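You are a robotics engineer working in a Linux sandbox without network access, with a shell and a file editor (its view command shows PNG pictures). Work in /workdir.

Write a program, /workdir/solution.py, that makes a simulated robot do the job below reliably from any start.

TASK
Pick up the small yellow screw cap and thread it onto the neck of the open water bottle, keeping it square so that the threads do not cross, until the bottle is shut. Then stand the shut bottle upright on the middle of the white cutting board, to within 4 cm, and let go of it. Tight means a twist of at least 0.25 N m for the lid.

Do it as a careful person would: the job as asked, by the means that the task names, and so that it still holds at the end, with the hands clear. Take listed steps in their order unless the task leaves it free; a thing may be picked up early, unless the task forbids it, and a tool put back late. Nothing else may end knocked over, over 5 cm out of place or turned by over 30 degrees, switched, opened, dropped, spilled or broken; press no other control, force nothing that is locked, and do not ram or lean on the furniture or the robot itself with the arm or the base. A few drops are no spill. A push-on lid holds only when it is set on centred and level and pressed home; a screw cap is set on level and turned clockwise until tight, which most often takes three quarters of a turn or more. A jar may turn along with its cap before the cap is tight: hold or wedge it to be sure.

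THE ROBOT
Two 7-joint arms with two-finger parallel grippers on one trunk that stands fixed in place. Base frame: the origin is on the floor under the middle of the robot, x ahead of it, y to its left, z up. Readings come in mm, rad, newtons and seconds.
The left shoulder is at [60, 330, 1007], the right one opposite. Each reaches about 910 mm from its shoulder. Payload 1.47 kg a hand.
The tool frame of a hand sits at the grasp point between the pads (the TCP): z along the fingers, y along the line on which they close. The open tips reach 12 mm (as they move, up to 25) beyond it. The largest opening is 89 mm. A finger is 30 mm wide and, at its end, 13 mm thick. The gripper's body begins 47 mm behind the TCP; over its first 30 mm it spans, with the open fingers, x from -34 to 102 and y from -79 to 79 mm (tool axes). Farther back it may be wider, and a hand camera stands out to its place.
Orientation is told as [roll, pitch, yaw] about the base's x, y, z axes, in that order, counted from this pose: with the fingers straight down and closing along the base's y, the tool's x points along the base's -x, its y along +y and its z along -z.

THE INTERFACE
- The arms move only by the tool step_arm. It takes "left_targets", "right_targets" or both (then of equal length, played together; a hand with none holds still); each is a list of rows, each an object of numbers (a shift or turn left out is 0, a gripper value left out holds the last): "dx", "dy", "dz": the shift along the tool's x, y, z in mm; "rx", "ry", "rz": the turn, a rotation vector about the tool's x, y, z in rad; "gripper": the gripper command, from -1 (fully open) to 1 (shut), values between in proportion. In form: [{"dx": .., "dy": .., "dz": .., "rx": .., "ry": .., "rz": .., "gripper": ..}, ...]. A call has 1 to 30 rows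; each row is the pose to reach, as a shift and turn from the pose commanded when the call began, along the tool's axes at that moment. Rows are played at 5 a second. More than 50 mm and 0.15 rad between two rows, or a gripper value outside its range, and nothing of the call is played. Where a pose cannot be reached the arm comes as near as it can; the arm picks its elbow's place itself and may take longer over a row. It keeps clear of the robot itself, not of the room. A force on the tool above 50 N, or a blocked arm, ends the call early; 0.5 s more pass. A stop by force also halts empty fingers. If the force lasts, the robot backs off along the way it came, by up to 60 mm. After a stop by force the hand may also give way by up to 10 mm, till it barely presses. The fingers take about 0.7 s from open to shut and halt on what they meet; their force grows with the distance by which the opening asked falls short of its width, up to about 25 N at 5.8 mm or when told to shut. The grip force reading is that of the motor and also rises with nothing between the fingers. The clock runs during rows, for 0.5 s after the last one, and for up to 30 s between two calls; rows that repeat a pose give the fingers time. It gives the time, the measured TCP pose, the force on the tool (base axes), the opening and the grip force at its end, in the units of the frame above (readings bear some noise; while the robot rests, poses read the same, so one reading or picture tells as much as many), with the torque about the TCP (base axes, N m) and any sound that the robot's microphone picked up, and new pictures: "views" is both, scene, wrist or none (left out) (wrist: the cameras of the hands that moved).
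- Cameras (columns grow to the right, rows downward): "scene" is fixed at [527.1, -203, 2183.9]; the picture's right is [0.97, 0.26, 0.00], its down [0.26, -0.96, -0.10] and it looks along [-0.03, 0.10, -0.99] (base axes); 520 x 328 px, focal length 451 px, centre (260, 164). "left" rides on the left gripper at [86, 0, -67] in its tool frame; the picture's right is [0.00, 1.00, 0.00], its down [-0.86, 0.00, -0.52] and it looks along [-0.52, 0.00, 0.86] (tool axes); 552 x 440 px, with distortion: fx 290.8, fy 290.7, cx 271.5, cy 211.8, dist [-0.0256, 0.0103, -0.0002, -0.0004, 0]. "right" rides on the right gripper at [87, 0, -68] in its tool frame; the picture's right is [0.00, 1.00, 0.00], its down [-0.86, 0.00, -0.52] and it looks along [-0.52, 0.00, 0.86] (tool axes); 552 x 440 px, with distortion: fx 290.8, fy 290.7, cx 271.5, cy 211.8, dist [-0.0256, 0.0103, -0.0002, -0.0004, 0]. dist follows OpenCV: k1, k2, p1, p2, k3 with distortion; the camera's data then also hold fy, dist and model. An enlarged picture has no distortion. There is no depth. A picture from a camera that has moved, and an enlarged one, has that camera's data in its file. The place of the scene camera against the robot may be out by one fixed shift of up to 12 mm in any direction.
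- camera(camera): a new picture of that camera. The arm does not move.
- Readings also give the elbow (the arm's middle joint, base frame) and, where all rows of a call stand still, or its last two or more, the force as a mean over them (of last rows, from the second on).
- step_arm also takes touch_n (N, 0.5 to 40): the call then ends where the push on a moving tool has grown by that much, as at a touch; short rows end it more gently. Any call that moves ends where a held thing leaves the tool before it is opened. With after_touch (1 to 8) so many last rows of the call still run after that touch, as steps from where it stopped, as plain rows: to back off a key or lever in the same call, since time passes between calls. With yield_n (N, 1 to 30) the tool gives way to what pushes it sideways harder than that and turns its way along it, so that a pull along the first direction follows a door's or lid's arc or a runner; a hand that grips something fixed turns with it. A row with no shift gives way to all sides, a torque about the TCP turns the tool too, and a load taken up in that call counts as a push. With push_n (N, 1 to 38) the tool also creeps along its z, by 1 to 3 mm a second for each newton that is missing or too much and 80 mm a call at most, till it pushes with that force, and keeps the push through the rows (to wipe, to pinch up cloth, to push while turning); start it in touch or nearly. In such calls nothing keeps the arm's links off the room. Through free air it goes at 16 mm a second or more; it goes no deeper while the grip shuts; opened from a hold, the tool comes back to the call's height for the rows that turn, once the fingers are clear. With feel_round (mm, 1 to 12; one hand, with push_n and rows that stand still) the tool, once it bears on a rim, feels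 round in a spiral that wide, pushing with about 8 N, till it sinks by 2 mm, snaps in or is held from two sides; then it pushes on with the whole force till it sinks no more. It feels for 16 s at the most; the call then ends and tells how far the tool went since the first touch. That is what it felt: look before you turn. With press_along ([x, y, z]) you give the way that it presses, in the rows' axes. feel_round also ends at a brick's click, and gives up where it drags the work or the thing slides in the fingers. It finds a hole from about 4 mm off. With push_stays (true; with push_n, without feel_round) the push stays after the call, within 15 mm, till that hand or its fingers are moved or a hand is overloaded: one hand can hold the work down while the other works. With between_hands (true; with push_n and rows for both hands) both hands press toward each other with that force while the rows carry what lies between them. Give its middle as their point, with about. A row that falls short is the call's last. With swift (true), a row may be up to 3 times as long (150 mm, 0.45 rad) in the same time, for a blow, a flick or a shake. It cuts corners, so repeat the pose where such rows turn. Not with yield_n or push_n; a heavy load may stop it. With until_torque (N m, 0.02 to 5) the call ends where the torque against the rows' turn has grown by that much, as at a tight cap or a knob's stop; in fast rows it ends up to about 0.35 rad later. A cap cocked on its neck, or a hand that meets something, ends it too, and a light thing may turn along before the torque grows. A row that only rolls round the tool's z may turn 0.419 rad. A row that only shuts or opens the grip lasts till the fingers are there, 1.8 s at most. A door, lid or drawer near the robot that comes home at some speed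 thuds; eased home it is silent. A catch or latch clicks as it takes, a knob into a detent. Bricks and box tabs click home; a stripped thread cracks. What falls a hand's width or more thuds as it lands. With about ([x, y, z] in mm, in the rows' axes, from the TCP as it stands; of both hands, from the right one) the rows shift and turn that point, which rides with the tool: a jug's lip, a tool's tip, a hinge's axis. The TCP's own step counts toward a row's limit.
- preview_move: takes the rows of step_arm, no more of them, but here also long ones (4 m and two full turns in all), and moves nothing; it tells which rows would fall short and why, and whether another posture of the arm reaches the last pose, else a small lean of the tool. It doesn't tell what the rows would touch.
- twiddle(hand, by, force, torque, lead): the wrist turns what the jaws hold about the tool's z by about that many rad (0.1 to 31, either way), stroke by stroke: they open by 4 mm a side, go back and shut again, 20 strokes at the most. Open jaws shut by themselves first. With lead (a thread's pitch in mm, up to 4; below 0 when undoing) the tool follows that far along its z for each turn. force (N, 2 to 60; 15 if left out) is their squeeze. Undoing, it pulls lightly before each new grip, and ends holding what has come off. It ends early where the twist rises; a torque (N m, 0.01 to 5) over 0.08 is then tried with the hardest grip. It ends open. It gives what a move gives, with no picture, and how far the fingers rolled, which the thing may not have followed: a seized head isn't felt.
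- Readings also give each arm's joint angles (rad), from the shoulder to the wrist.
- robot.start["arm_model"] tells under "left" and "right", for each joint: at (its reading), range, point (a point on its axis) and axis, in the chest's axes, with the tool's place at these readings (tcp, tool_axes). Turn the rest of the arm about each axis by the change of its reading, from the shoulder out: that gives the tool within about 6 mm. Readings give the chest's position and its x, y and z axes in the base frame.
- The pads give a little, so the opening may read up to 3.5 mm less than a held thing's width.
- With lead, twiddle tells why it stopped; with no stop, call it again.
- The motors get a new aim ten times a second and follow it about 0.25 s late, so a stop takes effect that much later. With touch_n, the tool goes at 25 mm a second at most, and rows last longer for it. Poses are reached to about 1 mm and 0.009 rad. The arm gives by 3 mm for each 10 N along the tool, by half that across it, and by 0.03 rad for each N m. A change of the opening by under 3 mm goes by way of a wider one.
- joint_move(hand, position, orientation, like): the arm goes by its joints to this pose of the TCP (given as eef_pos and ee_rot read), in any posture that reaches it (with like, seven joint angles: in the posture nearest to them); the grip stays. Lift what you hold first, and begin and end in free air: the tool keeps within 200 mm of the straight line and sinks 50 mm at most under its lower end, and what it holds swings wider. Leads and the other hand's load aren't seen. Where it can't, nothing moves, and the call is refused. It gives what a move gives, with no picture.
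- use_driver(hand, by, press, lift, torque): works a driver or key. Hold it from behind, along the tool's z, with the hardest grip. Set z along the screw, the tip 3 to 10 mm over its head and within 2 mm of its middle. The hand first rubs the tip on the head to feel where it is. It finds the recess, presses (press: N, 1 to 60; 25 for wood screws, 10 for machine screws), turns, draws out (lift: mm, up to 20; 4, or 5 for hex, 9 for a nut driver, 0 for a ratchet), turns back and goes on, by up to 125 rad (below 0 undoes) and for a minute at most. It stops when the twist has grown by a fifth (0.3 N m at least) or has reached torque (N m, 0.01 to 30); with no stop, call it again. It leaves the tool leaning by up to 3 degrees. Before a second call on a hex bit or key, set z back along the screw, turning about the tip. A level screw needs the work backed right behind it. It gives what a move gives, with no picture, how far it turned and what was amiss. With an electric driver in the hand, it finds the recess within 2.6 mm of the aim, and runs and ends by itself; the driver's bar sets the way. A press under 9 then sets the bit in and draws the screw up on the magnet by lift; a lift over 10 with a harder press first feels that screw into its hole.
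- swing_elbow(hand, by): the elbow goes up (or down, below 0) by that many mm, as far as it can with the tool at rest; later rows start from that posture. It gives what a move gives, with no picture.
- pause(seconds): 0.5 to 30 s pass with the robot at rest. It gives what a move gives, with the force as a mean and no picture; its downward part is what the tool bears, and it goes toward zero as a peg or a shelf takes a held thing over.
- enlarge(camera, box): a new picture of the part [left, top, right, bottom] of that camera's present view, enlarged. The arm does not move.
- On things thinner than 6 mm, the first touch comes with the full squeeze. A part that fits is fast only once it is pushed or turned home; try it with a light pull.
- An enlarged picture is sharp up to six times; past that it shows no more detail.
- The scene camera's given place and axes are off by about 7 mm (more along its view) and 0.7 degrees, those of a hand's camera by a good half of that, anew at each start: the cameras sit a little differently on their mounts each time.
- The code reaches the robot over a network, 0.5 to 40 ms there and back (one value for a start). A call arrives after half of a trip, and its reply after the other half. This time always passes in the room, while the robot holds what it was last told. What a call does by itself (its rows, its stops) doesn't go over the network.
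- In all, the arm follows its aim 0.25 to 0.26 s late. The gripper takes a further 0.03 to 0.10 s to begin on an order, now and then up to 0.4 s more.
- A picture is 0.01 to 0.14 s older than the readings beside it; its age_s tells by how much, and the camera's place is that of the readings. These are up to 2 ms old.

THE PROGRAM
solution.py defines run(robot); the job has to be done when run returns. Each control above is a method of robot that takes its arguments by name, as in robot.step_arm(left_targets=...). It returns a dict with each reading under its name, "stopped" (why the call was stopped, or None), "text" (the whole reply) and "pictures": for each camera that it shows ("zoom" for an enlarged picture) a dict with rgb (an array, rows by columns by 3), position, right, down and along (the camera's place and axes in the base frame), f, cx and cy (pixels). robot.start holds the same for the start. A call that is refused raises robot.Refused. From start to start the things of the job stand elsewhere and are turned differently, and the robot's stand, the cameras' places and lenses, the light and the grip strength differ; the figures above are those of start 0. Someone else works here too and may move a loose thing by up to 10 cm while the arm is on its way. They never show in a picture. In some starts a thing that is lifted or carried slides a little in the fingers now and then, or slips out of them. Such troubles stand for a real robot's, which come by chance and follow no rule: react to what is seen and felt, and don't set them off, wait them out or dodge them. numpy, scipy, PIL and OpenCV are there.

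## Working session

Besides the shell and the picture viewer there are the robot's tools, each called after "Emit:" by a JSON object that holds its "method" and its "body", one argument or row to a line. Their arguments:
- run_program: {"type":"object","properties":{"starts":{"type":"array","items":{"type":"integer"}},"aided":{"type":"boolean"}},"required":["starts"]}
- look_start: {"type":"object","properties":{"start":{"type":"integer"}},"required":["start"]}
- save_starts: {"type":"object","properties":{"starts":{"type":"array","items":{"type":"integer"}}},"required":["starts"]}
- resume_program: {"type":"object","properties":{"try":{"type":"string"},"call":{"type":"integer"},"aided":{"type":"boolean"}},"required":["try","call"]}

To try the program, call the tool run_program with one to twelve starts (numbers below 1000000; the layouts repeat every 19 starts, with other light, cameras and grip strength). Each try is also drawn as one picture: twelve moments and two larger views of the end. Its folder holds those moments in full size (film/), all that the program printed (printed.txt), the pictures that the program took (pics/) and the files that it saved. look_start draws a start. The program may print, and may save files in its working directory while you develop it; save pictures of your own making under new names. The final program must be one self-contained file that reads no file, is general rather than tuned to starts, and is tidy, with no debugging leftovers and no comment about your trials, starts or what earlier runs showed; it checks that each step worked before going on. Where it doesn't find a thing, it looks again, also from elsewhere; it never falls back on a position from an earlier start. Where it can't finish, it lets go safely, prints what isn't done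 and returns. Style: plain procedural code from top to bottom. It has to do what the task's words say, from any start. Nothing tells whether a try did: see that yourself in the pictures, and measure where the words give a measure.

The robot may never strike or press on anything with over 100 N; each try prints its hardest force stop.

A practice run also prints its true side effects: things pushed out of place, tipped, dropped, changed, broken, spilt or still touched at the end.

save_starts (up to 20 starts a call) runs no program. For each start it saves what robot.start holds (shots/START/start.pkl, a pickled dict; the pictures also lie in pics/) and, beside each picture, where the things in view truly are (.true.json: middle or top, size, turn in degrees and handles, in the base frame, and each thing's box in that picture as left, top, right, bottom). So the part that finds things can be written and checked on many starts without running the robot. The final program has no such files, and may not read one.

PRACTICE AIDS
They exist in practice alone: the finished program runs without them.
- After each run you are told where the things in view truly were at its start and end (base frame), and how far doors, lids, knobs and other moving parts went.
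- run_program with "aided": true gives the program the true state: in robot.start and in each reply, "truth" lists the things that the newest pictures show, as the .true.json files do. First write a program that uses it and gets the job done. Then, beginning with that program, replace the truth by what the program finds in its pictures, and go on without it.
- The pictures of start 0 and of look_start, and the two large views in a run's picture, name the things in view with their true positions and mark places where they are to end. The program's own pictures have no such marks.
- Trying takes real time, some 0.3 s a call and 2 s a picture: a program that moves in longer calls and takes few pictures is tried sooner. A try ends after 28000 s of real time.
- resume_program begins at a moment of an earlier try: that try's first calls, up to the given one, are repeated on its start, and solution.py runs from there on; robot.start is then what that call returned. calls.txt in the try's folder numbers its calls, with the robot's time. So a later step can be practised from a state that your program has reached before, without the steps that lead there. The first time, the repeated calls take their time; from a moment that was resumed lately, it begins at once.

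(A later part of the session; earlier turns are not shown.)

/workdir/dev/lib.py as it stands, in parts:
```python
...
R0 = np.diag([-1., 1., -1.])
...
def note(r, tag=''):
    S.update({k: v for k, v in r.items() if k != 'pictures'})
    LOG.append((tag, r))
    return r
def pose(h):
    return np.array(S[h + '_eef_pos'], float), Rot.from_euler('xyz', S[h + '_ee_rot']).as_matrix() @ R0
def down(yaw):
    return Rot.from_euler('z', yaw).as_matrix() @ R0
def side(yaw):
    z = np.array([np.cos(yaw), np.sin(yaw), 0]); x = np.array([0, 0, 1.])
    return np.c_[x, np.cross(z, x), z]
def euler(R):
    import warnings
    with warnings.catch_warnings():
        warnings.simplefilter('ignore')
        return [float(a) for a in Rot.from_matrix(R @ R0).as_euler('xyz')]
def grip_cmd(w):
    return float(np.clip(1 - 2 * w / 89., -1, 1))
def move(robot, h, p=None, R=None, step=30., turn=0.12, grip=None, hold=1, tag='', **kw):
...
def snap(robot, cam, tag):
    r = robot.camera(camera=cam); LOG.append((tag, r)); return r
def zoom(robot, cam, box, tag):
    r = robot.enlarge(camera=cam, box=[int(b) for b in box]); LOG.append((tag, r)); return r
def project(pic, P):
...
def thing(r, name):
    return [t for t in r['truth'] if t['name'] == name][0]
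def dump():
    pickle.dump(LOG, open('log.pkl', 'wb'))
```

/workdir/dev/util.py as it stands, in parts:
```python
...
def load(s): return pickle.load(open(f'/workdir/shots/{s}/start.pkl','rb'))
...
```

```bash
cd /workdir; ls -R runs/003_start17 | head -80; cut -c1-700 runs/003_start17/printed.txt | head -90; cat runs/003_start17/calls.txt | cut -c1-200
```

```text
runs/003_start17:
calls.txt
film
film.png
log.pkl
pics
printed.txt
solution.py

runs/003_start17/film:
00_0s.png
01_4s.png
02_7s.png
03_13s.png
04_18s.png
05_21s.png
06_26s.png
07_32s.png
08_34s.png
09_41s.png
10_45s.png
11_45s.png

runs/003_start17/pics:
000_left.json
000_left.png
000_right.json
000_right.png
000_scene.json
000_scene.png
002_right.json
002_right.png
002_scene.json
002_scene.png
003_right.json
003_right.png
004_zoom.json
004_zoom.png
005_right.json
005_right.png
005_scene.json
005_scene.png
006_left.json
006_left.png
007_zoom.json
007_zoom.png
008_left.json
008_left.png
010_zoom.json
010_zoom.png
011_left.json
011_left.png
013_zoom.json
013_zoom.png
014_scene.json
014_scene.png
015_left.json
015_left.png
016_left.json
016_left.png
017_left.json
017_left.png
019_left.json
019_left.png
021_right.json
021_right.png
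021_scene.json
021_scene.png
022_right.json
022_right.png
022_scene.json
022_scene.png
028_left.json
028_left.png
028_scene.json
028_scene.png
029_zoom.json
029_zoom.png
[{'name': 'water bottle', 'centre': [502.0, 221.0, 848.0], 'size': [64.0, 64.0, 213.0], 'yaw': 108.0, 'tilt': 0, 'foot_top_z': [742.0, 955.0]}, {'name': 'board', 'top': [705.0, -207.0, 751.0], 'size': [350.0, 234.0], 'yaw': -180.0}, {'name': 'lid', 'centre': [600.0, 150.0, 748.0], 'size': [32.0, 32.0, 13.0], 'yaw': 180.0, 'tilt': 0, 'foot_top_z': [742.0, 755.0]}]
t: 2.8
left_eef_pos: [382.9, 259.7, 1128.0]
left_ee_rot: [0.0, 0.0, 0.0]
left_ft_force: [-0.1, 0.1, -0.1]
left_torque: [-0.01, -0.02, 0.0]
left_gripper_width: 88.8
left_grip_force: 0.1
left_joint angles: [0.895, -0.553, -0.466, 2.018, -0.239, 1.627, -2.665]
left_elbow: [7.1, 433.7, 1280.2]
right_eef_pos: [501.5, 20.7, 999.9]
right_ee_rot: [-0.69, 1.567, -2.262]
right_ft_force: [0.1, -0.2, 0.1]
right_torque: [0.01, 0.0, -0.02]
right_gripper_width: 88.8
right_grip_force: 0.0
right_joint angles: [0.593, 0.291, -0.36, 2.182, 1.824, 1.489, -2.45]
right_elbow: [179.7, -271.6, 1276.2]
chest position: [0.1, 0.0, 1007.2]
chest axes: [[1.0, 0.0, 0.0001], [0.0, 1.0, 0.0], [-0.0001, 0.0, 1.0]]
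side1 t 4.2 right [502.9, 20.7, 920.2] [2.658, 1.567, 1.086] F [0.5, -0.1, 0.1] T [0.01, 0.01, -0.01] w 88.8 0.1 q [0.546, 0.496, -0.325, 2.152, 1.874, 1.573, -2.608] stop None
t: 4.2
left_eef_pos: [382.9, 259.8, 1128.0]
left_ee_rot: [0.0, 0.0, 0.0]
left_ft_force: [0.5, 0.1, -0.7]
left_torque: [-0.01, 0.0, 0.0]
left_gripper_width: 88.8
left_grip_force: 0.1
left_joint angles: [0.895, -0.553, -0.466, 2.018, -0.239, 1.625, -2.665]
left_elbow: [7.1, 433.7, 1280.2]
right_eef_pos: [502.9, 20.7, 920.2]
right_ee_rot: [2.658, 1.567, 1.086]
right_ft_force: [0.5, -0.1, 0.1]
right_torque: [0.01, 0.01, -0.01]
right_gripper_width: 88.8
right_grip_force: 0.1
right_joint angles: [0.546, 0.496, -0.325, 2.152, 1.874, 1.573, -2.608]
right_elbow: [226.1, -247.7, 1241.4]
right joints allow a turn about the tool's z of: [5.585, -0.349]
chest position: [0.2, 0.1, 1007.2]
chest axes: [[1.0, 0.0, 0.0], [0.0, 1.0, 0.0], [0.0, 0.0, 1.0]]
side2 t 5.5 right [502.3, 102.2, 920.3] [2.335, 1.567, 0.77] F [-0.5, -0.2, 0.5] T [0.01, 0.03, -0.03] w 88.8 0.2 q [0.665, 0.553, -0.265, 2.042, 2.011, 1.454, -2.578] stop None
5.50 times; it has an f, cx and cy of its own {'position': array([ 502.8,   34.7, 1006.6]), 'right': array([1., 0., 0.]), 'down': array([ 0.  , -0.52, -0.86]), 'along': array([-0.  ,  0.86, -0.52]), 'f': 1599.8, 'cx': 278.7, 'cy': 545.9, 'age_s': 0.046} (443, 552, 3)
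side3 t 7.1 right [503.0, 100.7, 830.0] [-0.274, 1.569, -1.85] F [0.3, -0.7, -0.6] T [-0.02, -0.02, 0.02] w 88.8 0.1 q [0.62, 0.782, -0.222, 1.963, 2.056, 1.518, -2.707] stop None
top0 t 9.0 left [502.7, 221.6, 1013.1] [0.0, 0.001, 0.0] F [-0.8, 0.7, -0.4] T [0.03, 0.0, 0.0] w 88.8 0.2 q [0.942, -0.093, -0.675, 1.986, -0.061, 1.229, -2.854] stop None
top1 t 12.7 left [501.0, 221.8, 1016.9] [0.0, 0.002, -1.127] F [-0.2, 0.0, 0.4] T [0.03, 0.0, 0.05] w 88.8 0.1 q [2.555, -1.74, -0.702, 1.841, -1.51, 2.452, -3.063] stop None
top2 t 18.2 left [502.2, 220.0, 1014.4] [0.002, 0.003, 1.199] F [0.1, 0.2, 0.4] T [0.0, 0.0, -0.01] w 88.8 0.1 q [2.443, -1.639, -0.826, 1.847, -1.407, 2.304, -0.757] stop None
top t 21.0 left [502.2, 219.6, 1015.4] [-0.002, 0.0, 0.007] F [0.1, -0.2, 0.2] T [0.01, 0.05, -0.01] w 88.8 0.0 q [2.485, -1.679, -0.78, 1.843, -1.447, 2.358, -1.941] stop None
w60 t 22.9 left [502.2, 219.6, 1015.4] [-0.002, 0.0, 0.007] F [0.4, 0.1, -0.2] T [0.04, 0.02, 0.0] w 60.0 0.1 q [2.485, -1.679, -0.78, 1.843, -1.447, 2.358, -1.939] stop None
w44 t 24.7 left [502.2, 219.6, 1015.4] [-0.002, 0.0, 0.007] F [-0.6, 0.2, -0.2] T [-0.02, 0.01, 0.0] w 43.7 0.0 q [2.485, -1.679, -0.78, 1.843, -1.447, 2.358, -1.939] stop None
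w32 t 26.4 left [502.2, 219.6, 1015.4] [-0.002, 0.0, 0.007] F [-0.4, 0.1, 0.4] T [0.0, -0.02, 0.0] w 32.2 0.0 q [2.485, -1.679, -0.78, 1.843, -1.447, 2.358, -1.939] stop None
w0 t 28.3 left [502.2, 219.6, 1015.4] [-0.002, 0.0, 0.007] F [0.0, 0.8, 0.2] T [0.01, 0.01, 0.0] w 0.1 22.5 q [2.485, -1.679, -0.78, 1.843, -1.447, 2.358, -1.939] stop None
 t 29.9 left [501.5, 221.8, 1115.8] [-0.003, -0.005, 0.007] F [-0.4, 0.5, -0.2] T [0.02, 0.03, 0.01] w 88.8 0.0 q [2.574, -1.421, -0.695, 1.559, -1.358, 2.431, -1.976] stop None
side4 t 32.2 right [501.0, 220.3, 828.8] [-1.576, 1.569, 3.135] F [-0.3, 0.6, 0.4] T [-0.01, 0.03, 0.0] w 88.8 0.0 q [0.75, 0.904, -0.134, 1.698, 2.203, 1.319, -2.642] stop None
shut t 34.3 right [501.3, 219.3, 829.1] [1.379, 1.566, -0.185] F [1.7, -0.7, 0.3] T [0.0, -0.1, -0.01] w 59.3 27.0 q [0.749, 0.906, -0.138, 1.695, 2.196, 1.323, -2.644] stop None
lift t 36.1 right [500.2, 220.9, 837.9] [0.951, 1.569, -0.613] F [-0.4, -0.3, -3.6] T [-0.03, 0.02, 0.0] w 59.3 26.8 q [0.752, 0.883, -0.136, 1.707, 2.192, 1.312, -2.634] stop None
shift t 38.6 right [499.8, 139.7, 837.4] [-0.192, 1.567, -1.759] F [0.2, 0.5, -4.0] T [-0.03, -0.01, -0.03] w 59.3 27.3 q [0.677, 0.789, -0.202, 1.908, 2.107, 1.457, -2.677] stop None
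set t 40.6 right [500.0, 139.8, 829.0] [-0.18, 1.567, -1.747] F [-0.4, 0.6, -4.4] T [0.01, -0.03, 0.01] w 59.3 26.7 q [0.672, 0.812, -0.199, 1.895, 2.108, 1.463, -2.688] stop stopped in row 7 (right hand): the force on the tool changed by as much as was asked; the commanded pose now lies on the row's line, as far along as the tool got
t: 40.6
left_eef_pos: [501.6, 221.9, 1115.4]
left_ee_rot: [-0.003, -0.005, 0.007]
left_ft_force: [0.6, -0.3, 0.9]
left_torque: [0.01, 0.01, 0.0]
left_gripper_width: 88.8
left_grip_force: 0.1
left_joint angles: [2.573, -1.422, -0.695, 1.56, -1.358, 2.431, -1.976]
left_elbow: [316.1, 451.6, 1090.9]
right_eef_pos: [500.0, 139.8, 829.0]
right_ee_rot: [-0.18, 1.567, -1.747]
right_ft_force: [-0.4, 0.6, -4.4]
right_torque: [0.01, -0.03, 0.01]
right_gripper_width: 59.3
right_grip_force: 26.7
right_joint angles: [0.672, 0.812, -0.199, 1.895, 2.108, 1.463, -2.688]
right_elbow: [258.4, -181.4, 1171.9]
right joints allow a turn about the tool's z of: [5.76, -0.349]
chest position: [0.3, 0.1, 1007.2]
chest axes: [[1.0, 0.0, -0.0001], [0.0, 1.0, 0.0], [0.0001, 0.0, 1.0]]
stopped in row 7 (right hand): the force on the tool changed by as much as was asked; the commanded pose now lies on the row's line, as far along as the tool got
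 t 42.3 left [599.1, 149.8, 1115.0] [-0.003, -0.005, 0.007] F [0.3, 0.5, 0.3] T [-0.03, 0.0, -0.01] w 88.8 0.1 q [2.876, -1.23, -0.92, 1.037, -1.576, 2.288, -2.25] stop None
cap t 44.8 left [599.5, 147.6, 880.9] [-0.021, 0.061, -0.002] F [-5.2, 1.1, 34.8] T [-0.03, 2.86, -0.03] w 88.8 0.1 q [2.595, -1.656, -1.173, 1.573, -1.593, 1.983, -2.126] stop None
[{'name': 'water bottle', 'centre': [501.0, 141.0, 848.0], 'size': [64.0, 64.0, 213.0], 'yaw': 108.0, 'tilt': 1, 'foot_top_z': [742.0, 955.0]}, {'name': 'board', 'top': [705.0, -207.0, 751.0], 'size': [350.0, 234.0], 'yaw': -180.0}, {'name': 'lid', 'centre': [600.0, 150.0, 748.0], 'size': [32.0, 32.0, 13.0], 'yaw': 180.0, 'tilt': 0, 'foot_top_z': [742.0, 755.0]}, {'name': 'part-peeled melon', 'centre': [734.0, 205.0, 794.0], 'size': [151.0, 105.0, 104.0], 'yaw': 157.0, 'tilt': 2, 'foot_top_z': [740.0, 848.0]}, {'name': 'peel crumb', 'centre': [592.0, 272.0, 743.0], 'size': [7.0, 3.0, 2.0], 'yaw': 160.0, 'tilt': 0, 'foot_top_z': [742.0, 744.0]}, {'name': 'dried crumb', 'centre': [604.0, 278.0
1 2.8 s joint_move
2 4.2 s step_arm
3 5.5 s step_arm
4 5.5 s enlarge
5 7.1 s step_arm
6 9.0 s step_arm
7 9.1 s enlarge
8 12.7 s step_arm
9 12.7 s enlarge
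10 18.2 s step_arm
11 18.3 s enlarge
12 21.0 s step_arm
13 22.9 s step_arm
14 24.7 s step_arm
15 26.4 s step_arm
16 28.3 s step_arm
17 29.9 s step_arm
18 32.2 s step_arm
19 34.3 s step_arm
20 36.1 s step_arm
21 38.6 s step_arm
22 40.6 s step_arm
23 42.3 s step_arm
24 44.8 s step_arm
25 44.9 s enlarge
```

View /workdir/runs/003_start17/film.png

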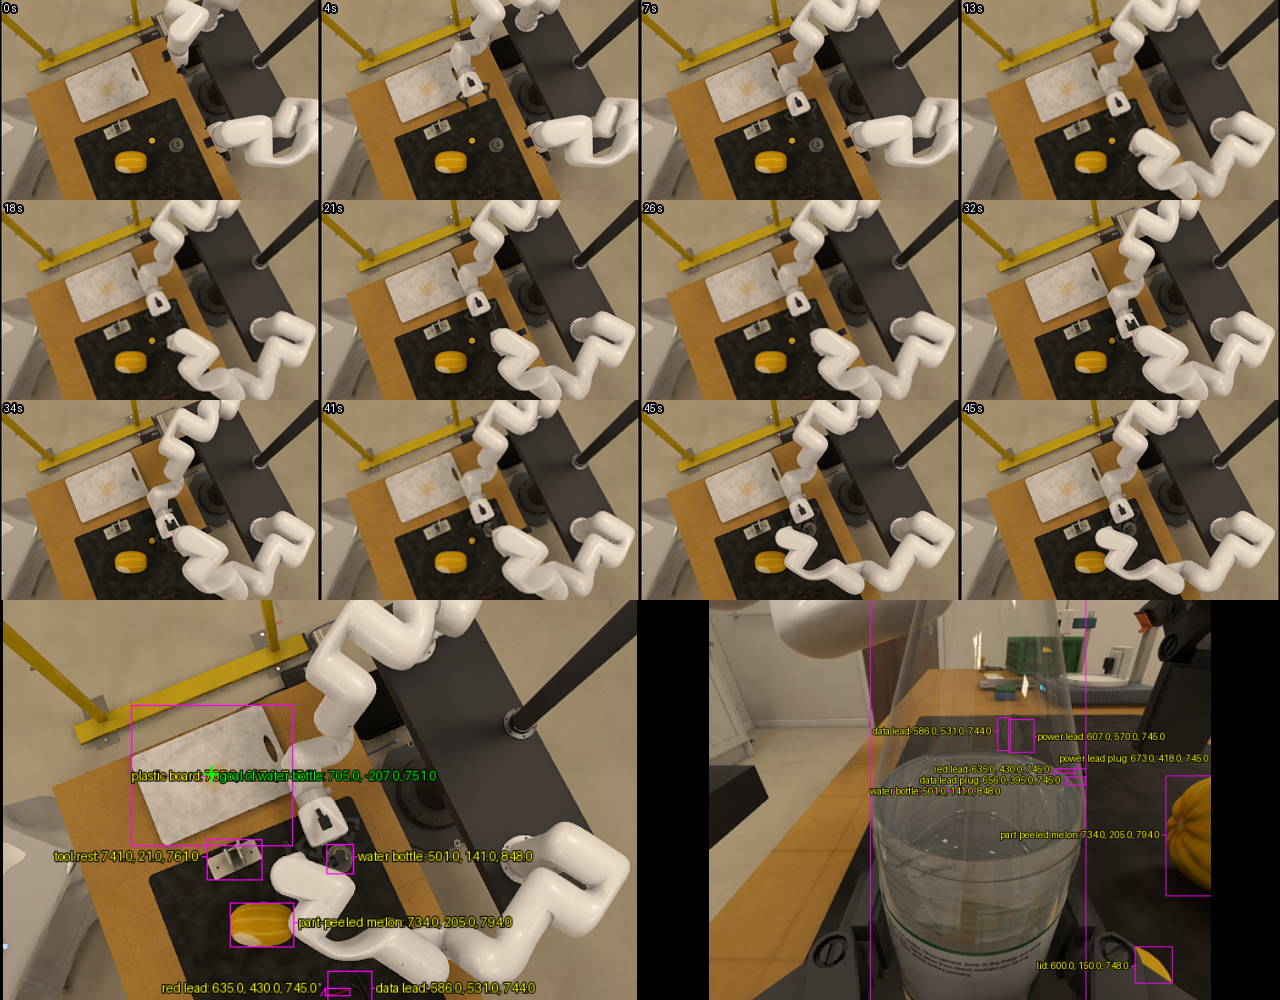

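```bash
cd /workdir/dev; cat > mont.py <<'EOF'
import sys,pickle,numpy as np,cv2
def mont(ims,cols,out,size=(552,440)):
    L=[]
    for tag,im in ims:
        h,w=im.shape[:2]; s=min(size[0]/w,size[1]/h)
        a=cv2.resize(np.ascontiguousarray(im[:,:,::-1]),(int(w*s),int(h*s)),interpolation=cv2.INTER_AREA if s<1 else cv2.INTER_CUBIC)
        c=np.zeros((size[1],size[0],3),np.uint8); c[:a.shape[0],:a.shape[1]]=a
        cv2.putText(c,str(tag),(5,18),0,0.55,(0,0,255),2); L.append(c)
    while len(L)%cols: L.append(L[0]*0)
    cv2.imwrite(out,np.vstack([np.hstack(L[i:i+cols]) for i in range(0,len(L),cols)]))
if __name__=='__main__':
    import glob
    LOG=pickle.load(open(glob.glob(f'/workdir/runs/{sys.argv[1]}_*')[0]+'/log.pkl','rb'))
    want=sys.argv[3:]
    ims=[(tag+':'+c,p['rgb']) for tag,r in LOG for c,p in r.get('pictures',{}).items() if not want or (tag in want and c!='scene') or tag+':'+c in want]
    mont(ims,int(sys.argv[2]),'/workdir/pics/m.png')
EOF
python3 mont.py 003 3 side1 side2 zside side3 top0 ztop0 top2 ztop2 w32
```

```text
(no output)
```

View /workdir/pics/m.png

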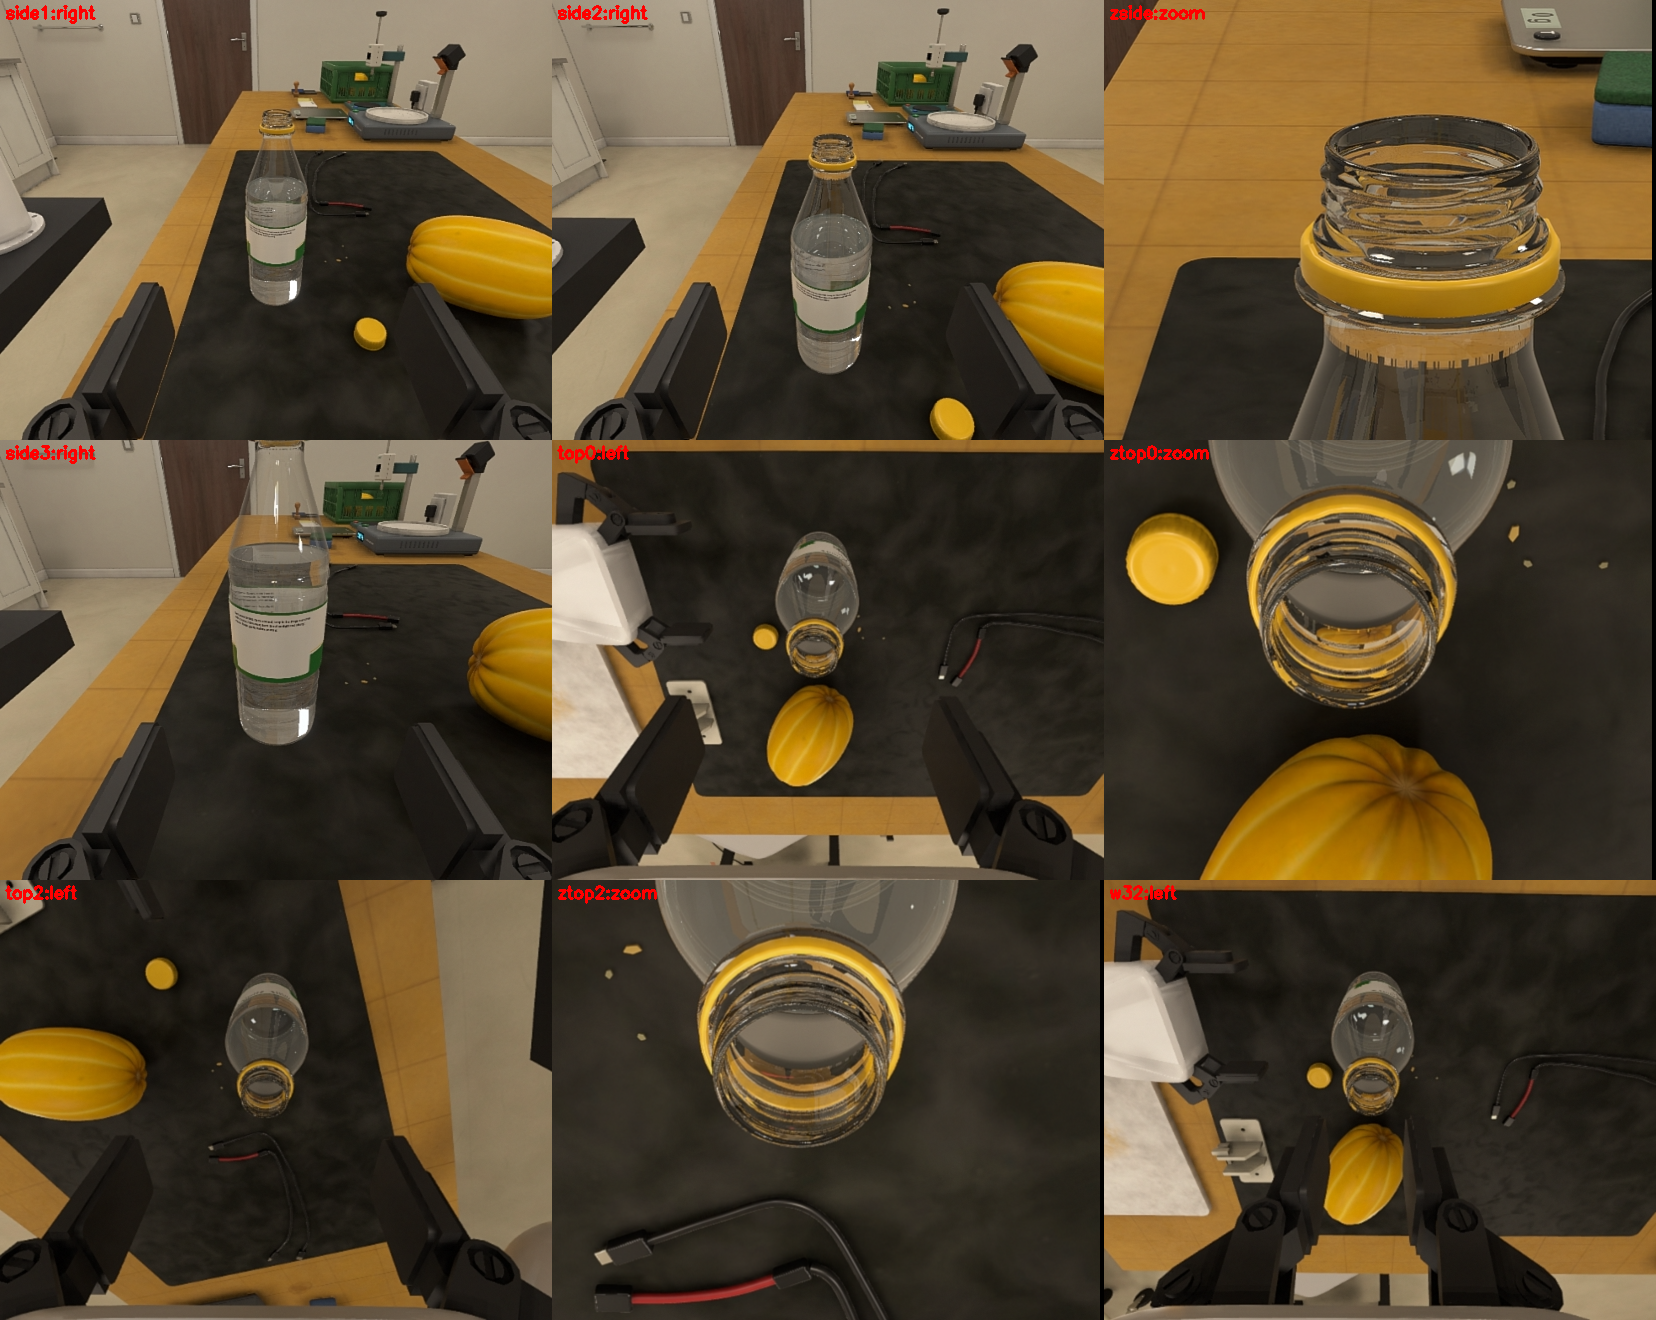

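```bash
cd /workdir/dev; cat >> lib.py <<'EOF'
def settle(robot, h, p, R, tag='', tol=0.3, **kw):
    r = move(robot, h, p, R, tag=tag, **kw)
    for i in range(3):
        p1, R1 = pose(h)
        if np.linalg.norm(p1 - p) < tol and Rot.from_matrix(R1.T @ R).magnitude() < 0.003: break
        r = move(robot, h, p, R, tag=tag + '+')
    return r
def zoom_at(robot, cam, P, rad, tag):
    pic = camera_now(cam)
    uv = project(pic, P); s = rad * pic['f'] / ((np.array(P) - pic['position']) @ pic['along'])
    s = max(s, 40)
    return zoom(robot, cam, [max(0, uv[0] - s), max(0, uv[1] - s), min(552, uv[0] + s), min(440, uv[1] + s)], tag)
def camera_now(h):
    st = LOG[0][1]; pic = dict(st['pictures'][h])
    p0 = np.array(st[h + '_eef_pos']); Ra = Rot.from_euler('xyz', st[h + '_ee_rot']).as_matrix() @ R0
    p, R = pose(h); D = R @ Ra.T
    pic['position'] = p + D @ (pic['position'] - p0)
    for k in ('right', 'down', 'along'): pic[k] = D @ pic[k]
    return pic
EOF
cat > e2.py <<'EOF'
def run(robot):
    note(robot.start, 'start')
    try:
        B = np.array(thing(robot.start, 'water bottle')['centre']); C = np.array(thing(robot.start, 'lid')['centre'])
        top = B[2] + 107
        r = note(robot.joint_move(hand='right', position=[B[0], B[1] - 200, 1000], orientation=euler(side(np.pi / 2)), like=[0.3, 0.6, -0.4, 2.0, 1.8, 1.6, -2.7]), 'jm')
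        r = move(robot, 'right', [B[0], B[1] - 120, 830], side(np.pi / 2), tag='side3')
        r = settle(robot, 'right', [B[0], B[1], 830], side(np.pi / 2), step=15, tag='side4')
        r = move(robot, 'right', grip=1, hold=5, tag='shut')
        r = move(robot, 'right', pose('right')[0] + [0, 0, 8], step=5, hold=2, tag='lift')
        r = move(robot, 'right', [450, 0, 838], step=15, hold=2, tag='shift')
        r = move(robot, 'right', pose('right')[0] + [0, 0, -20], step=2, touch_n=3, tag='set')
        r = move(robot, 'right', hold=4, tag='rest', views='wrist')
        B = np.array(thing(r, 'water bottle')['centre']); print(thing(r, 'water bottle'))
        for k, yaw in enumerate([0, 1.57, 3.14, 4.7]):
            r = move(robot, 'left', [B[0], B[1], top + 50], down(yaw), turn=0.14, views='wrist' if k == 0 else 'none', tag='top%d' % k)
            zoom_at(robot, 'left', [B[0], B[1], top - 15], 28, 'ztop%d' % k)
        r = move(robot, 'left', [B[0], B[1], top + 50], down(2), turn=0.14)
        r = move(robot, 'left', [C[0], C[1], top + 50], down(0), turn=0.14, grip=grip_cmd(50))
        r = move(robot, 'left', [C[0], C[1], 830], down(0), tag='cap', views='wrist')
        zoom_at(robot, 'left', C, 28, 'zcap')
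        r = settle(robot, 'left', [C[0], C[1], 780], down(0), tag='cap2')
        r = move(robot, 'left', [C[0], C[1], 750], step=2, touch_n=3, tag='mat')
        z = pose('left')[0][2]
        r = settle(robot, 'left', [C[0], C[1], z + 5], down(0), tag='cap3')
        zoom_at(robot, 'left', C, 28, 'zcap3')
        r = move(robot, 'left', grip=1, hold=4, tag='grip', views='wrist')
        zoom_at(robot, 'left', C, 28, 'zgrip')
        r = move(robot, 'left', [C[0], C[1], top + 60], down(0), tag='up', views='wrist')
        print(thing(r, 'lid'))
        zoom_at(robot, 'left', pose('left')[0] + [0, 0, -18], 28, 'zheld')
        r = settle(robot, 'left', [B[0], B[1], top + 40], down(0), tag='over')
        r = snap(robot, 'left', 'over')
        print(thing(r, 'lid'), thing(r, 'water bottle'))
        zoom_at(robot, 'left', pose('left')[0] + [0, 0, -35], 40, 'zover')
        r = move(robot, 'left', [B[0], B[1], top], step=2, touch_n=3, tag='neck', views='wrist')
        print(thing(r, 'lid'), thing(r, 'water bottle'))
        zoom_at(robot, 'left', pose('left')[0] + [0, 0, -25], 35, 'zneck')
        r = note(robot.twiddle(hand='left', by=12, force=20, torque=0.4, lead=3), 'tw')
        print(r['text'])
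        r = snap(robot, 'left', 'done')
        print(thing(r, 'lid'), thing(r, 'water bottle'))
        zoom_at(robot, 'left', pose('left')[0] + [0, 0, -25], 35, 'zdone')
    finally:
        dump()
EOF
cat lib.py e2.py > ../solution.py
```

```text
(no output)
```

Emit:
{"method": "run_program", "body": {
  "starts": [17],
  "aided": true
}}

```text
start 17: the program ran to its end; ended at 101 s after 48 calls; force stops 0; side effects: bottle is still touched; picture: runs/004_start17/film.png
truly, at the start (base frame, mm): water bottle middle [502.0, 221.0, 848.0], turned 108.0 degrees; board top [705.0, -207.0, 751.0], turned -180.0 degrees; lid middle [600.0, 150.0, 748.0], turned 180.0 degrees
truly, at the end (base frame, mm): water bottle middle [450.0, 0.0, 849.0], turned 105.0 degrees; board top [705.0, -207.0, 751.0], turned -180.0 degrees; lid middle [450.0, 0.0, 952.0], turned -88.0 degrees; tool rest middle [741.0, 21.0, 761.0], turned -179.0 degrees; plastic board middle [705.0, -207.0, 745.0], turned -180.0 degrees; part-peeled melon middle [734.0, 205.0, 794.0], turned 157.0 degrees
.007, 0.005] F [1.0, 0.5, -0.2] T [0.03, 0.01, -0.02] w 31.4 27.9 q [0.808, 0.122, -0.115, 1.812, 0.019, 1.215, -2.449] stop None
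over+ t 62.9 left [449.9, 0.9, 995.4] [0.005, -0.005, -0.004] F [-1.0, -0.6, -0.2] T [0.01, 0.02, 0.02] w 31.4 27.7 q [0.812, 0.117, -0.113, 1.819, 0.005, 1.206, -2.447] stop None
over+ t 63.9 left [450.1, 1.1, 994.2] [-0.004, -0.002, -0.004] F [0.0, -0.6, -0.1] T [-0.01, -0.01, 0.02] w 31.4 27.9 q [0.808, 0.117, -0.113, 1.824, 0.016, 1.199, -2.456] stop None
{'name': 'lid', 'centre': [450.0, 1.0, 972.0], 'size': [32.0, 32.0, 13.0], 'yaw': 180.0, 'tilt': 1, 'foot_top_z': [966.0, 979.0]} {'name': 'water bottle', 'centre': [450.0, 1.0, 849.0], 'size': [64.0, 64.0, 213.0], 'yaw': 108.0, 'tilt': 0, 'foot_top_z': [742.0, 955.0]}
neck t 67.2 left [450.1, 1.5, 973.4] [-0.004, 0.0, -0.004] F [0.4, 0.3, 0.8] T [-0.05, 0.07, -0.02] w 30.9 28.4 q [0.803, 0.129, -0.11, 1.868, 0.019, 1.143, -2.459] stop stopped in row 13 (left hand): the force on the tool changed by as much as was asked; the commanded pose now lies on the row's line, as far along as the tool got
{'name': 'lid', 'centre': [450.0, 1.0, 955.0], 'size': [32.0, 32.0, 13.0], 'yaw': 180.0, 'tilt': 0, 'foot_top_z': [949.0, 962.0]} {'name': 'water bottle', 'centre': [450.0, 1.0, 849.0], 'size': [64.0, 64.0, 213.0], 'yaw': 108.0, 'tilt': 0, 'foot_top_z': [742.0, 956.0]}
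t: 101.3
left_eef_pos: [450.3, 1.1, 971.3]
left_ee_rot: [0.003, 0.007, 2.548]
left_ft_force: [0.1, -0.1, -0.4]
left_mean force: [-0.13, -0.23, 0.12]
left_torque: [-0.01, 0.02, -0.02]
left_gripper_width: 47.1
left_grip_force: 0.2
left_joint angles: [0.689, 0.127, 0.01, 1.878, 0.002, 1.129, 0.105]
left_elbow: [128.6, 271.8, 1290.7]
right_eef_pos: [450.1, -0.2, 830.6]
right_ee_rot: [-2.932, 1.566, 1.779]
right_ft_force: [0.8, -0.5, -4.2]
right_mean force: [0.02, 0.71, -2.85]
right_torque: [0.01, -0.01, 0.0]
right_gripper_width: 59.1
right_grip_force: 26.4
right_joint angles: [0.543, 0.66, -0.33, 2.257, 1.895, 1.693, -2.841]
right_elbow: [254.7, -230.8, 1209.6]
chest position: [0.3, 0.1, 1007.2]
chest axes: [[1.0, 0.0, -0.0001], [0.0, 1.0, 0.0], [0.0001, 0.0, 1.0]]
fingers rolled: 4.695
strokes: 4
stopped: the twist at the wrist rose to the torque asked for
{'name': 'lid', 'centre': [450.0, 0.0, 952.0], 'size': [32.0, 32.0, 13.0], 'yaw': -88.0, 'tilt': 0, 'foot_top_z': [946.0, 959.0]} {'name': 'water bottle', 'centre': [450.0, 0.0, 849.0], 'size': [64.0, 64.0, 213.0], 'yaw': 105.0, 'tilt': 0, 'foot_top_z': [742.0, 955.0]}
```

```bash
cd /workdir; cut -c1-260 runs/004_start17/printed.txt | head -42; cd dev; python3 mont.py 004 4 ztop0 ztop1 ztop2 ztop3 zcap zcap3 grip zgrip zheld zover zneck zdone
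```

```text
side3 t 5.0 right [504.6, 102.3, 829.9] [2.581, 1.562, 1.014] F [0.5, -0.1, 0.1] T [0.01, 0.01, -0.01] w 88.8 0.1 q [0.621, 0.794, -0.227, 1.948, 2.056, 1.531, -2.707] stop None
side4 t 7.3 right [500.5, 221.0, 829.7] [1.274, 1.571, -0.3] F [-0.3, 0.3, 0.4] T [-0.01, 0.0, -0.01] w 88.8 0.1 q [0.759, 0.902, -0.141, 1.702, 2.211, 1.319, -2.644] stop None
side4+ t 8.2 right [501.5, 220.5, 830.6] [0.923, 1.569, -0.651] F [1.1, 0.0, 0.4] T [-0.01, 0.02, -0.05] w 88.8 0.0 q [0.757, 0.901, -0.143, 1.702, 2.21, 1.319, -2.641] stop None
side4+ t 9.1 right [502.9, 220.8, 829.4] [-0.314, 1.562, -1.88] F [-0.4, -0.6, -0.3] T [-0.02, -0.02, 0.01] w 88.8 0.1 q [0.757, 0.906, -0.147, 1.688, 2.196, 1.314, -2.627] stop None
side4+ t 10.1 right [501.6, 220.9, 830.5] [-2.866, 1.564, 1.845] F [-0.2, -1.0, -0.4] T [-0.01, 0.01, 0.01] w 88.8 0.1 q [0.754, 0.906, -0.14, 1.695, 2.21, 1.326, -2.641] stop None
shut t 12.2 right [501.4, 220.6, 830.3] [2.735, 1.564, 1.163] F [1.8, -0.8, 0.5] T [-0.04, -0.1, -0.06] w 59.0 27.9 q [0.754, 0.906, -0.14, 1.696, 2.21, 1.326, -2.646] stop None
lift t 13.5 right [501.4, 220.8, 837.8] [-2.918, 1.566, 1.794] F [0.2, 0.4, -4.5] T [-0.03, -0.02, 0.01] w 59.0 27.8 q [0.756, 0.887, -0.14, 1.707, 2.206, 1.319, -2.634] stop None
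shift t 17.6 right [450.0, -0.7, 838.3] [-3.016, 1.564, 1.695] F [-0.5, 0.7, -4.6] T [0.01, -0.02, -0.02] w 59.0 28.1 q [0.525, 0.632, -0.314, 2.269, 1.883, 1.677, -2.834] stop None
set t 19.4 right [450.1, -0.1, 830.4] [-2.927, 1.564, 1.784] F [-1.0, -0.5, -3.6] T [0.0, -0.01, 0.04] w 59.0 27.5 q [0.545, 0.661, -0.332, 2.257, 1.897, 1.695, -2.841] stop stopped in row 6 (right hand): the force on the tool changed by as much as was asked; 
rest t 20.9 right [450.1, -0.0, 830.6] [-2.986, 1.564, 1.724] F [-0.1, 0.0, -3.8] T [-0.01, 0.0, 0.01] w 59.0 28.2 q [0.545, 0.661, -0.332, 2.257, 1.895, 1.695, -2.841] stop None
{'name': 'water bottle', 'centre': [450.0, 1.0, 849.0], 'size': [64.0, 64.0, 213.0], 'yaw': 108.0, 'tilt': 0, 'foot_top_z': [742.0, 955.0]}
top0 t 23.6 left [450.1, 1.1, 1005.2] [0.0, 0.0, 0.0] F [-0.7, 0.5, -0.3] T [0.01, 0.0, -0.04] w 88.8 0.0 q [1.026, 0.12, -0.346, 1.792, 0.044, 1.236, -2.473] stop None
top1 t 26.8 left [449.9, 0.4, 1004.9] [0.002, 0.0, 1.567] F [0.0, 0.2, -0.4] T [-0.02, -0.01, -0.02] w 88.8 0.0 q [1.051, 0.124, -0.372, 1.792, 0.047, 1.236, -0.908] stop None
top2 t 30.0 left [450.3, 1.4, 1004.8] [0.002, -0.002, 3.14] F [-0.3, 0.6, 0.6] T [0.01, -0.01, 0.01] w 88.8 0.0 q [1.182, 0.129, -0.513, 1.794, 0.07, 1.234, 0.646] stop None
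top3 t 33.1 left [450.2, 1.7, 1005.0] [0.001, 0.0, -1.579] F [-0.6, 0.1, -0.3] T [-0.01, 0.03, -0.02] w 88.8 0.1 q [1.312, 0.138, -0.653, 1.796, 0.087, 1.236, 2.197] stop None
 t 37.9 left [449.7, 0.3, 1005.8] [-0.002, 0.003, 1.999] F [-0.6, -0.2, 0.2] T [0.0, 0.01, -0.02] w 88.8 0.0 q [1.073, 0.12, -0.394, 1.796, 0.049, 1.232, -0.476] stop None
 t 41.9 left [600.1, 150.2, 1005.7] [0.005, 0.0, 0.002] F [0.0, -0.5, 0.0] T [0.0, -0.03, -0.03] w 50.4 0.1 q [0.689, 0.353, -0.45, 1.511, 0.15, 1.316, -2.916] stop None
cap t 43.8 left [599.1, 149.1, 828.2] [-0.004, 0.0, 0.0] F [0.1, -0.3, -0.4] T [-0.01, 0.0, 0.02] w 50.4 0.0 q [0.656, 0.518, -0.38, 1.796, 0.248, 0.873, -2.981] stop None
cap2 t 45.0 left [601.1, 150.8, 780.9] [0.005, 0.002, 0.0] F [-0.9, 0.5, -0.2] T [0.01, 0.0, 0.02] w 50.4 0.1 q [0.595, 0.6, -0.307, 1.805, 0.239, 0.775, -2.976] stop None
cap2+ t 45.9 left [600.7, 150.3, 780.7] [-0.002, -0.002, -0.002] F [0.2, -0.5, -0.5] T [0.03, 0.01, -0.02] w 50.4 0.1 q [0.59, 0.597, -0.302, 1.812, 0.246, 0.768, -2.983] stop None
cap2+ t 46.8 left [599.5, 149.5, 779.5] [-0.002, -0.002, -0.002] F [0.4, -0.4, 0.1] T [0.01, -0.01, 0.01] w 50.4 0.1 q [0.592, 0.597, -0.302, 1.817, 0.246, 0.763, -2.983] stop None
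cap2+ t 47.8 left [599.6, 149.5, 780.5] [-0.002, -0.002, -0.002] F [-0.4, -1.0, 0.7] T [0.0, 0.0, 0.02] w 50.4 0.0 q [0.592, 0.593, -0.302, 1.817, 0.244, 0.764, -2.981] stop None
mat t 50.3 left [599.8, 150.3, 765.1] [0.0, 0.0, -0.002] F [0.4, 1.0, 1.3] T [0.06, -0.01, 0.01] w 50.4 0.1 q [0.55, 0.62, -0.253, 1.819, 0.22, 0.73, -2.967] stop stopped in row 10 (left hand): the force on the tool changed by as much as was asked; the command
cap3 t 51.2 left [600.0, 150.1, 769.5] [0.0, 0.003, 0.004] F [0.6, 0.9, -0.4] T [0.0, -0.04, -0.04] w 50.4 0.0 q [0.55, 0.613, -0.255, 1.812, 0.216, 0.749, -2.958] stop None
cap3+ t 52.2 left [599.3, 149.1, 770.2] [0.0, 0.003, 0.004] F [0.8, -1.0, 0.2] T [0.0, -0.02, -0.02] w 50.4 0.0 q [0.552, 0.611, -0.255, 1.812, 0.215, 0.749, -2.955] stop None
cap3+ t 53.2 left [600.1, 150.8, 770.0] [-0.003, -0.004, -0.005] F [0.3, 0.4, -0.1] T [0.01, 0.02, 0.02] w 50.4 0.0 q [0.546, 0.607, -0.251, 1.822, 0.216, 0.735, -2.969] stop None
cap3+ t 54.2 left [599.9, 150.0, 771.0] [0.009, 0.0, -0.005] F [0.1, 0.3, 0.1] T [0.05, 0.0, 0.01] w 50.4 0.1 q [0.555, 0.609, -0.258, 1.813, 0.204, 0.749, -2.955] stop None
grip t 56.1 left [599.9, 150.0, 770.9] [0.009, 0.002, -0.003] F [0.3, 0.0, 0.9] T [-0.01, 0.01, 0.03] w 31.4 28.1 q [0.555, 0.611, -0.257, 1.812, 0.204, 0.749, -2.955] stop None
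up t 58.7 left [598.8, 150.4, 1014.8] [-0.004, -0.002, 0.004] F [-0.1, -0.5, 0.1] T [-0.05, -0.02, -0.01] w 31.4 28.1 q [0.562, 0.325, -0.295, 1.503, 0.098, 1.326, -2.88] stop None
{'name': 'lid', 'centre': [599.0, 150.0, 993.0], 'size': [32.0, 32.0, 13.0], 'yaw': 180.0, 'tilt': 1, 'foot_top_z': [986.0, 1000.0]}
over t 61.1 left [451.1, 1.5, 994.5] [-0.004, -0.002, -0.003] F [0.1, 0.1, 0.6] T [-0.01, 0.0, 0.01] w 31.4 27.7 q [0.808, 0.117, -0.115, 1.822, 0.016, 1.199, -2.457] stop None
over+ t 62.0 left [450.0, 1.0, 995.3] [0.002, 0.007, 0.005] F [1.0, 0.5, -0.2] T [0.03, 0.01, -0.02] w 31.4 27.9 q [0.808, 0.122, -0.115, 1.812, 0.019, 1.215, -2.449] stop None
over+ t 62.9 left [449.9, 0.9, 995.4] [0.005, -0.005, -0.004] F [-1.0, -0.6, -0.2] T [0.01, 0.02, 0.02] w 31.4 27.7 q [0.812, 0.117, -0.113, 1.819, 0.005, 1.206, -2.447] stop None
over+ t 63.9 left [450.1, 1.1, 994.2] [-0.004, -0.002, -0.004] F [0.0, -0.6, -0.1] T [-0.01, -0.01, 0.02] w 31.4 27.9 q [0.808, 0.117, -0.113, 1.824, 0.016, 1.199, -2.456] stop None
{'name': 'lid', 'centre': [450.0, 1.0, 972.0], 'size': [32.0, 32.0, 13.0], 'yaw': 180.0, 'tilt': 1, 'foot_top_z': [966.0, 979.0]} {'name': 'water bottle', 'centre': [450.0, 1.0, 849.0], 'size': [64.0, 64.0, 213.0], 'yaw': 108.0, 'tilt': 0, 'foot_top_z': [742.0
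neck t 67.2 left [450.1, 1.5, 973.4] [-0.004, 0.0, -0.004] F [0.4, 0.3, 0.8] T [-0.05, 0.07, -0.02] w 30.9 28.4 q [0.803, 0.129, -0.11, 1.868, 0.019, 1.143, -2.459] stop stopped in row 13 (left hand): the force on the tool changed by as much as was asked; the 
{'name': 'lid', 'centre': [450.0, 1.0, 955.0], 'size': [32.0, 32.0, 13.0], 'yaw': 180.0, 'tilt': 0, 'foot_top_z': [949.0, 962.0]} {'name': 'water bottle', 'centre': [450.0, 1.0, 849.0], 'size': [64.0, 64.0, 213.0], 'yaw': 108.0, 'tilt': 0, 'foot_top_z': [742.0
t: 101.3
left_eef_pos: [450.3, 1.1, 971.3]
left_ee_rot: [0.003, 0.007, 2.548]
left_ft_force: [0.1, -0.1, -0.4]
left_mean force: [-0.13, -0.23, 0.12]
```

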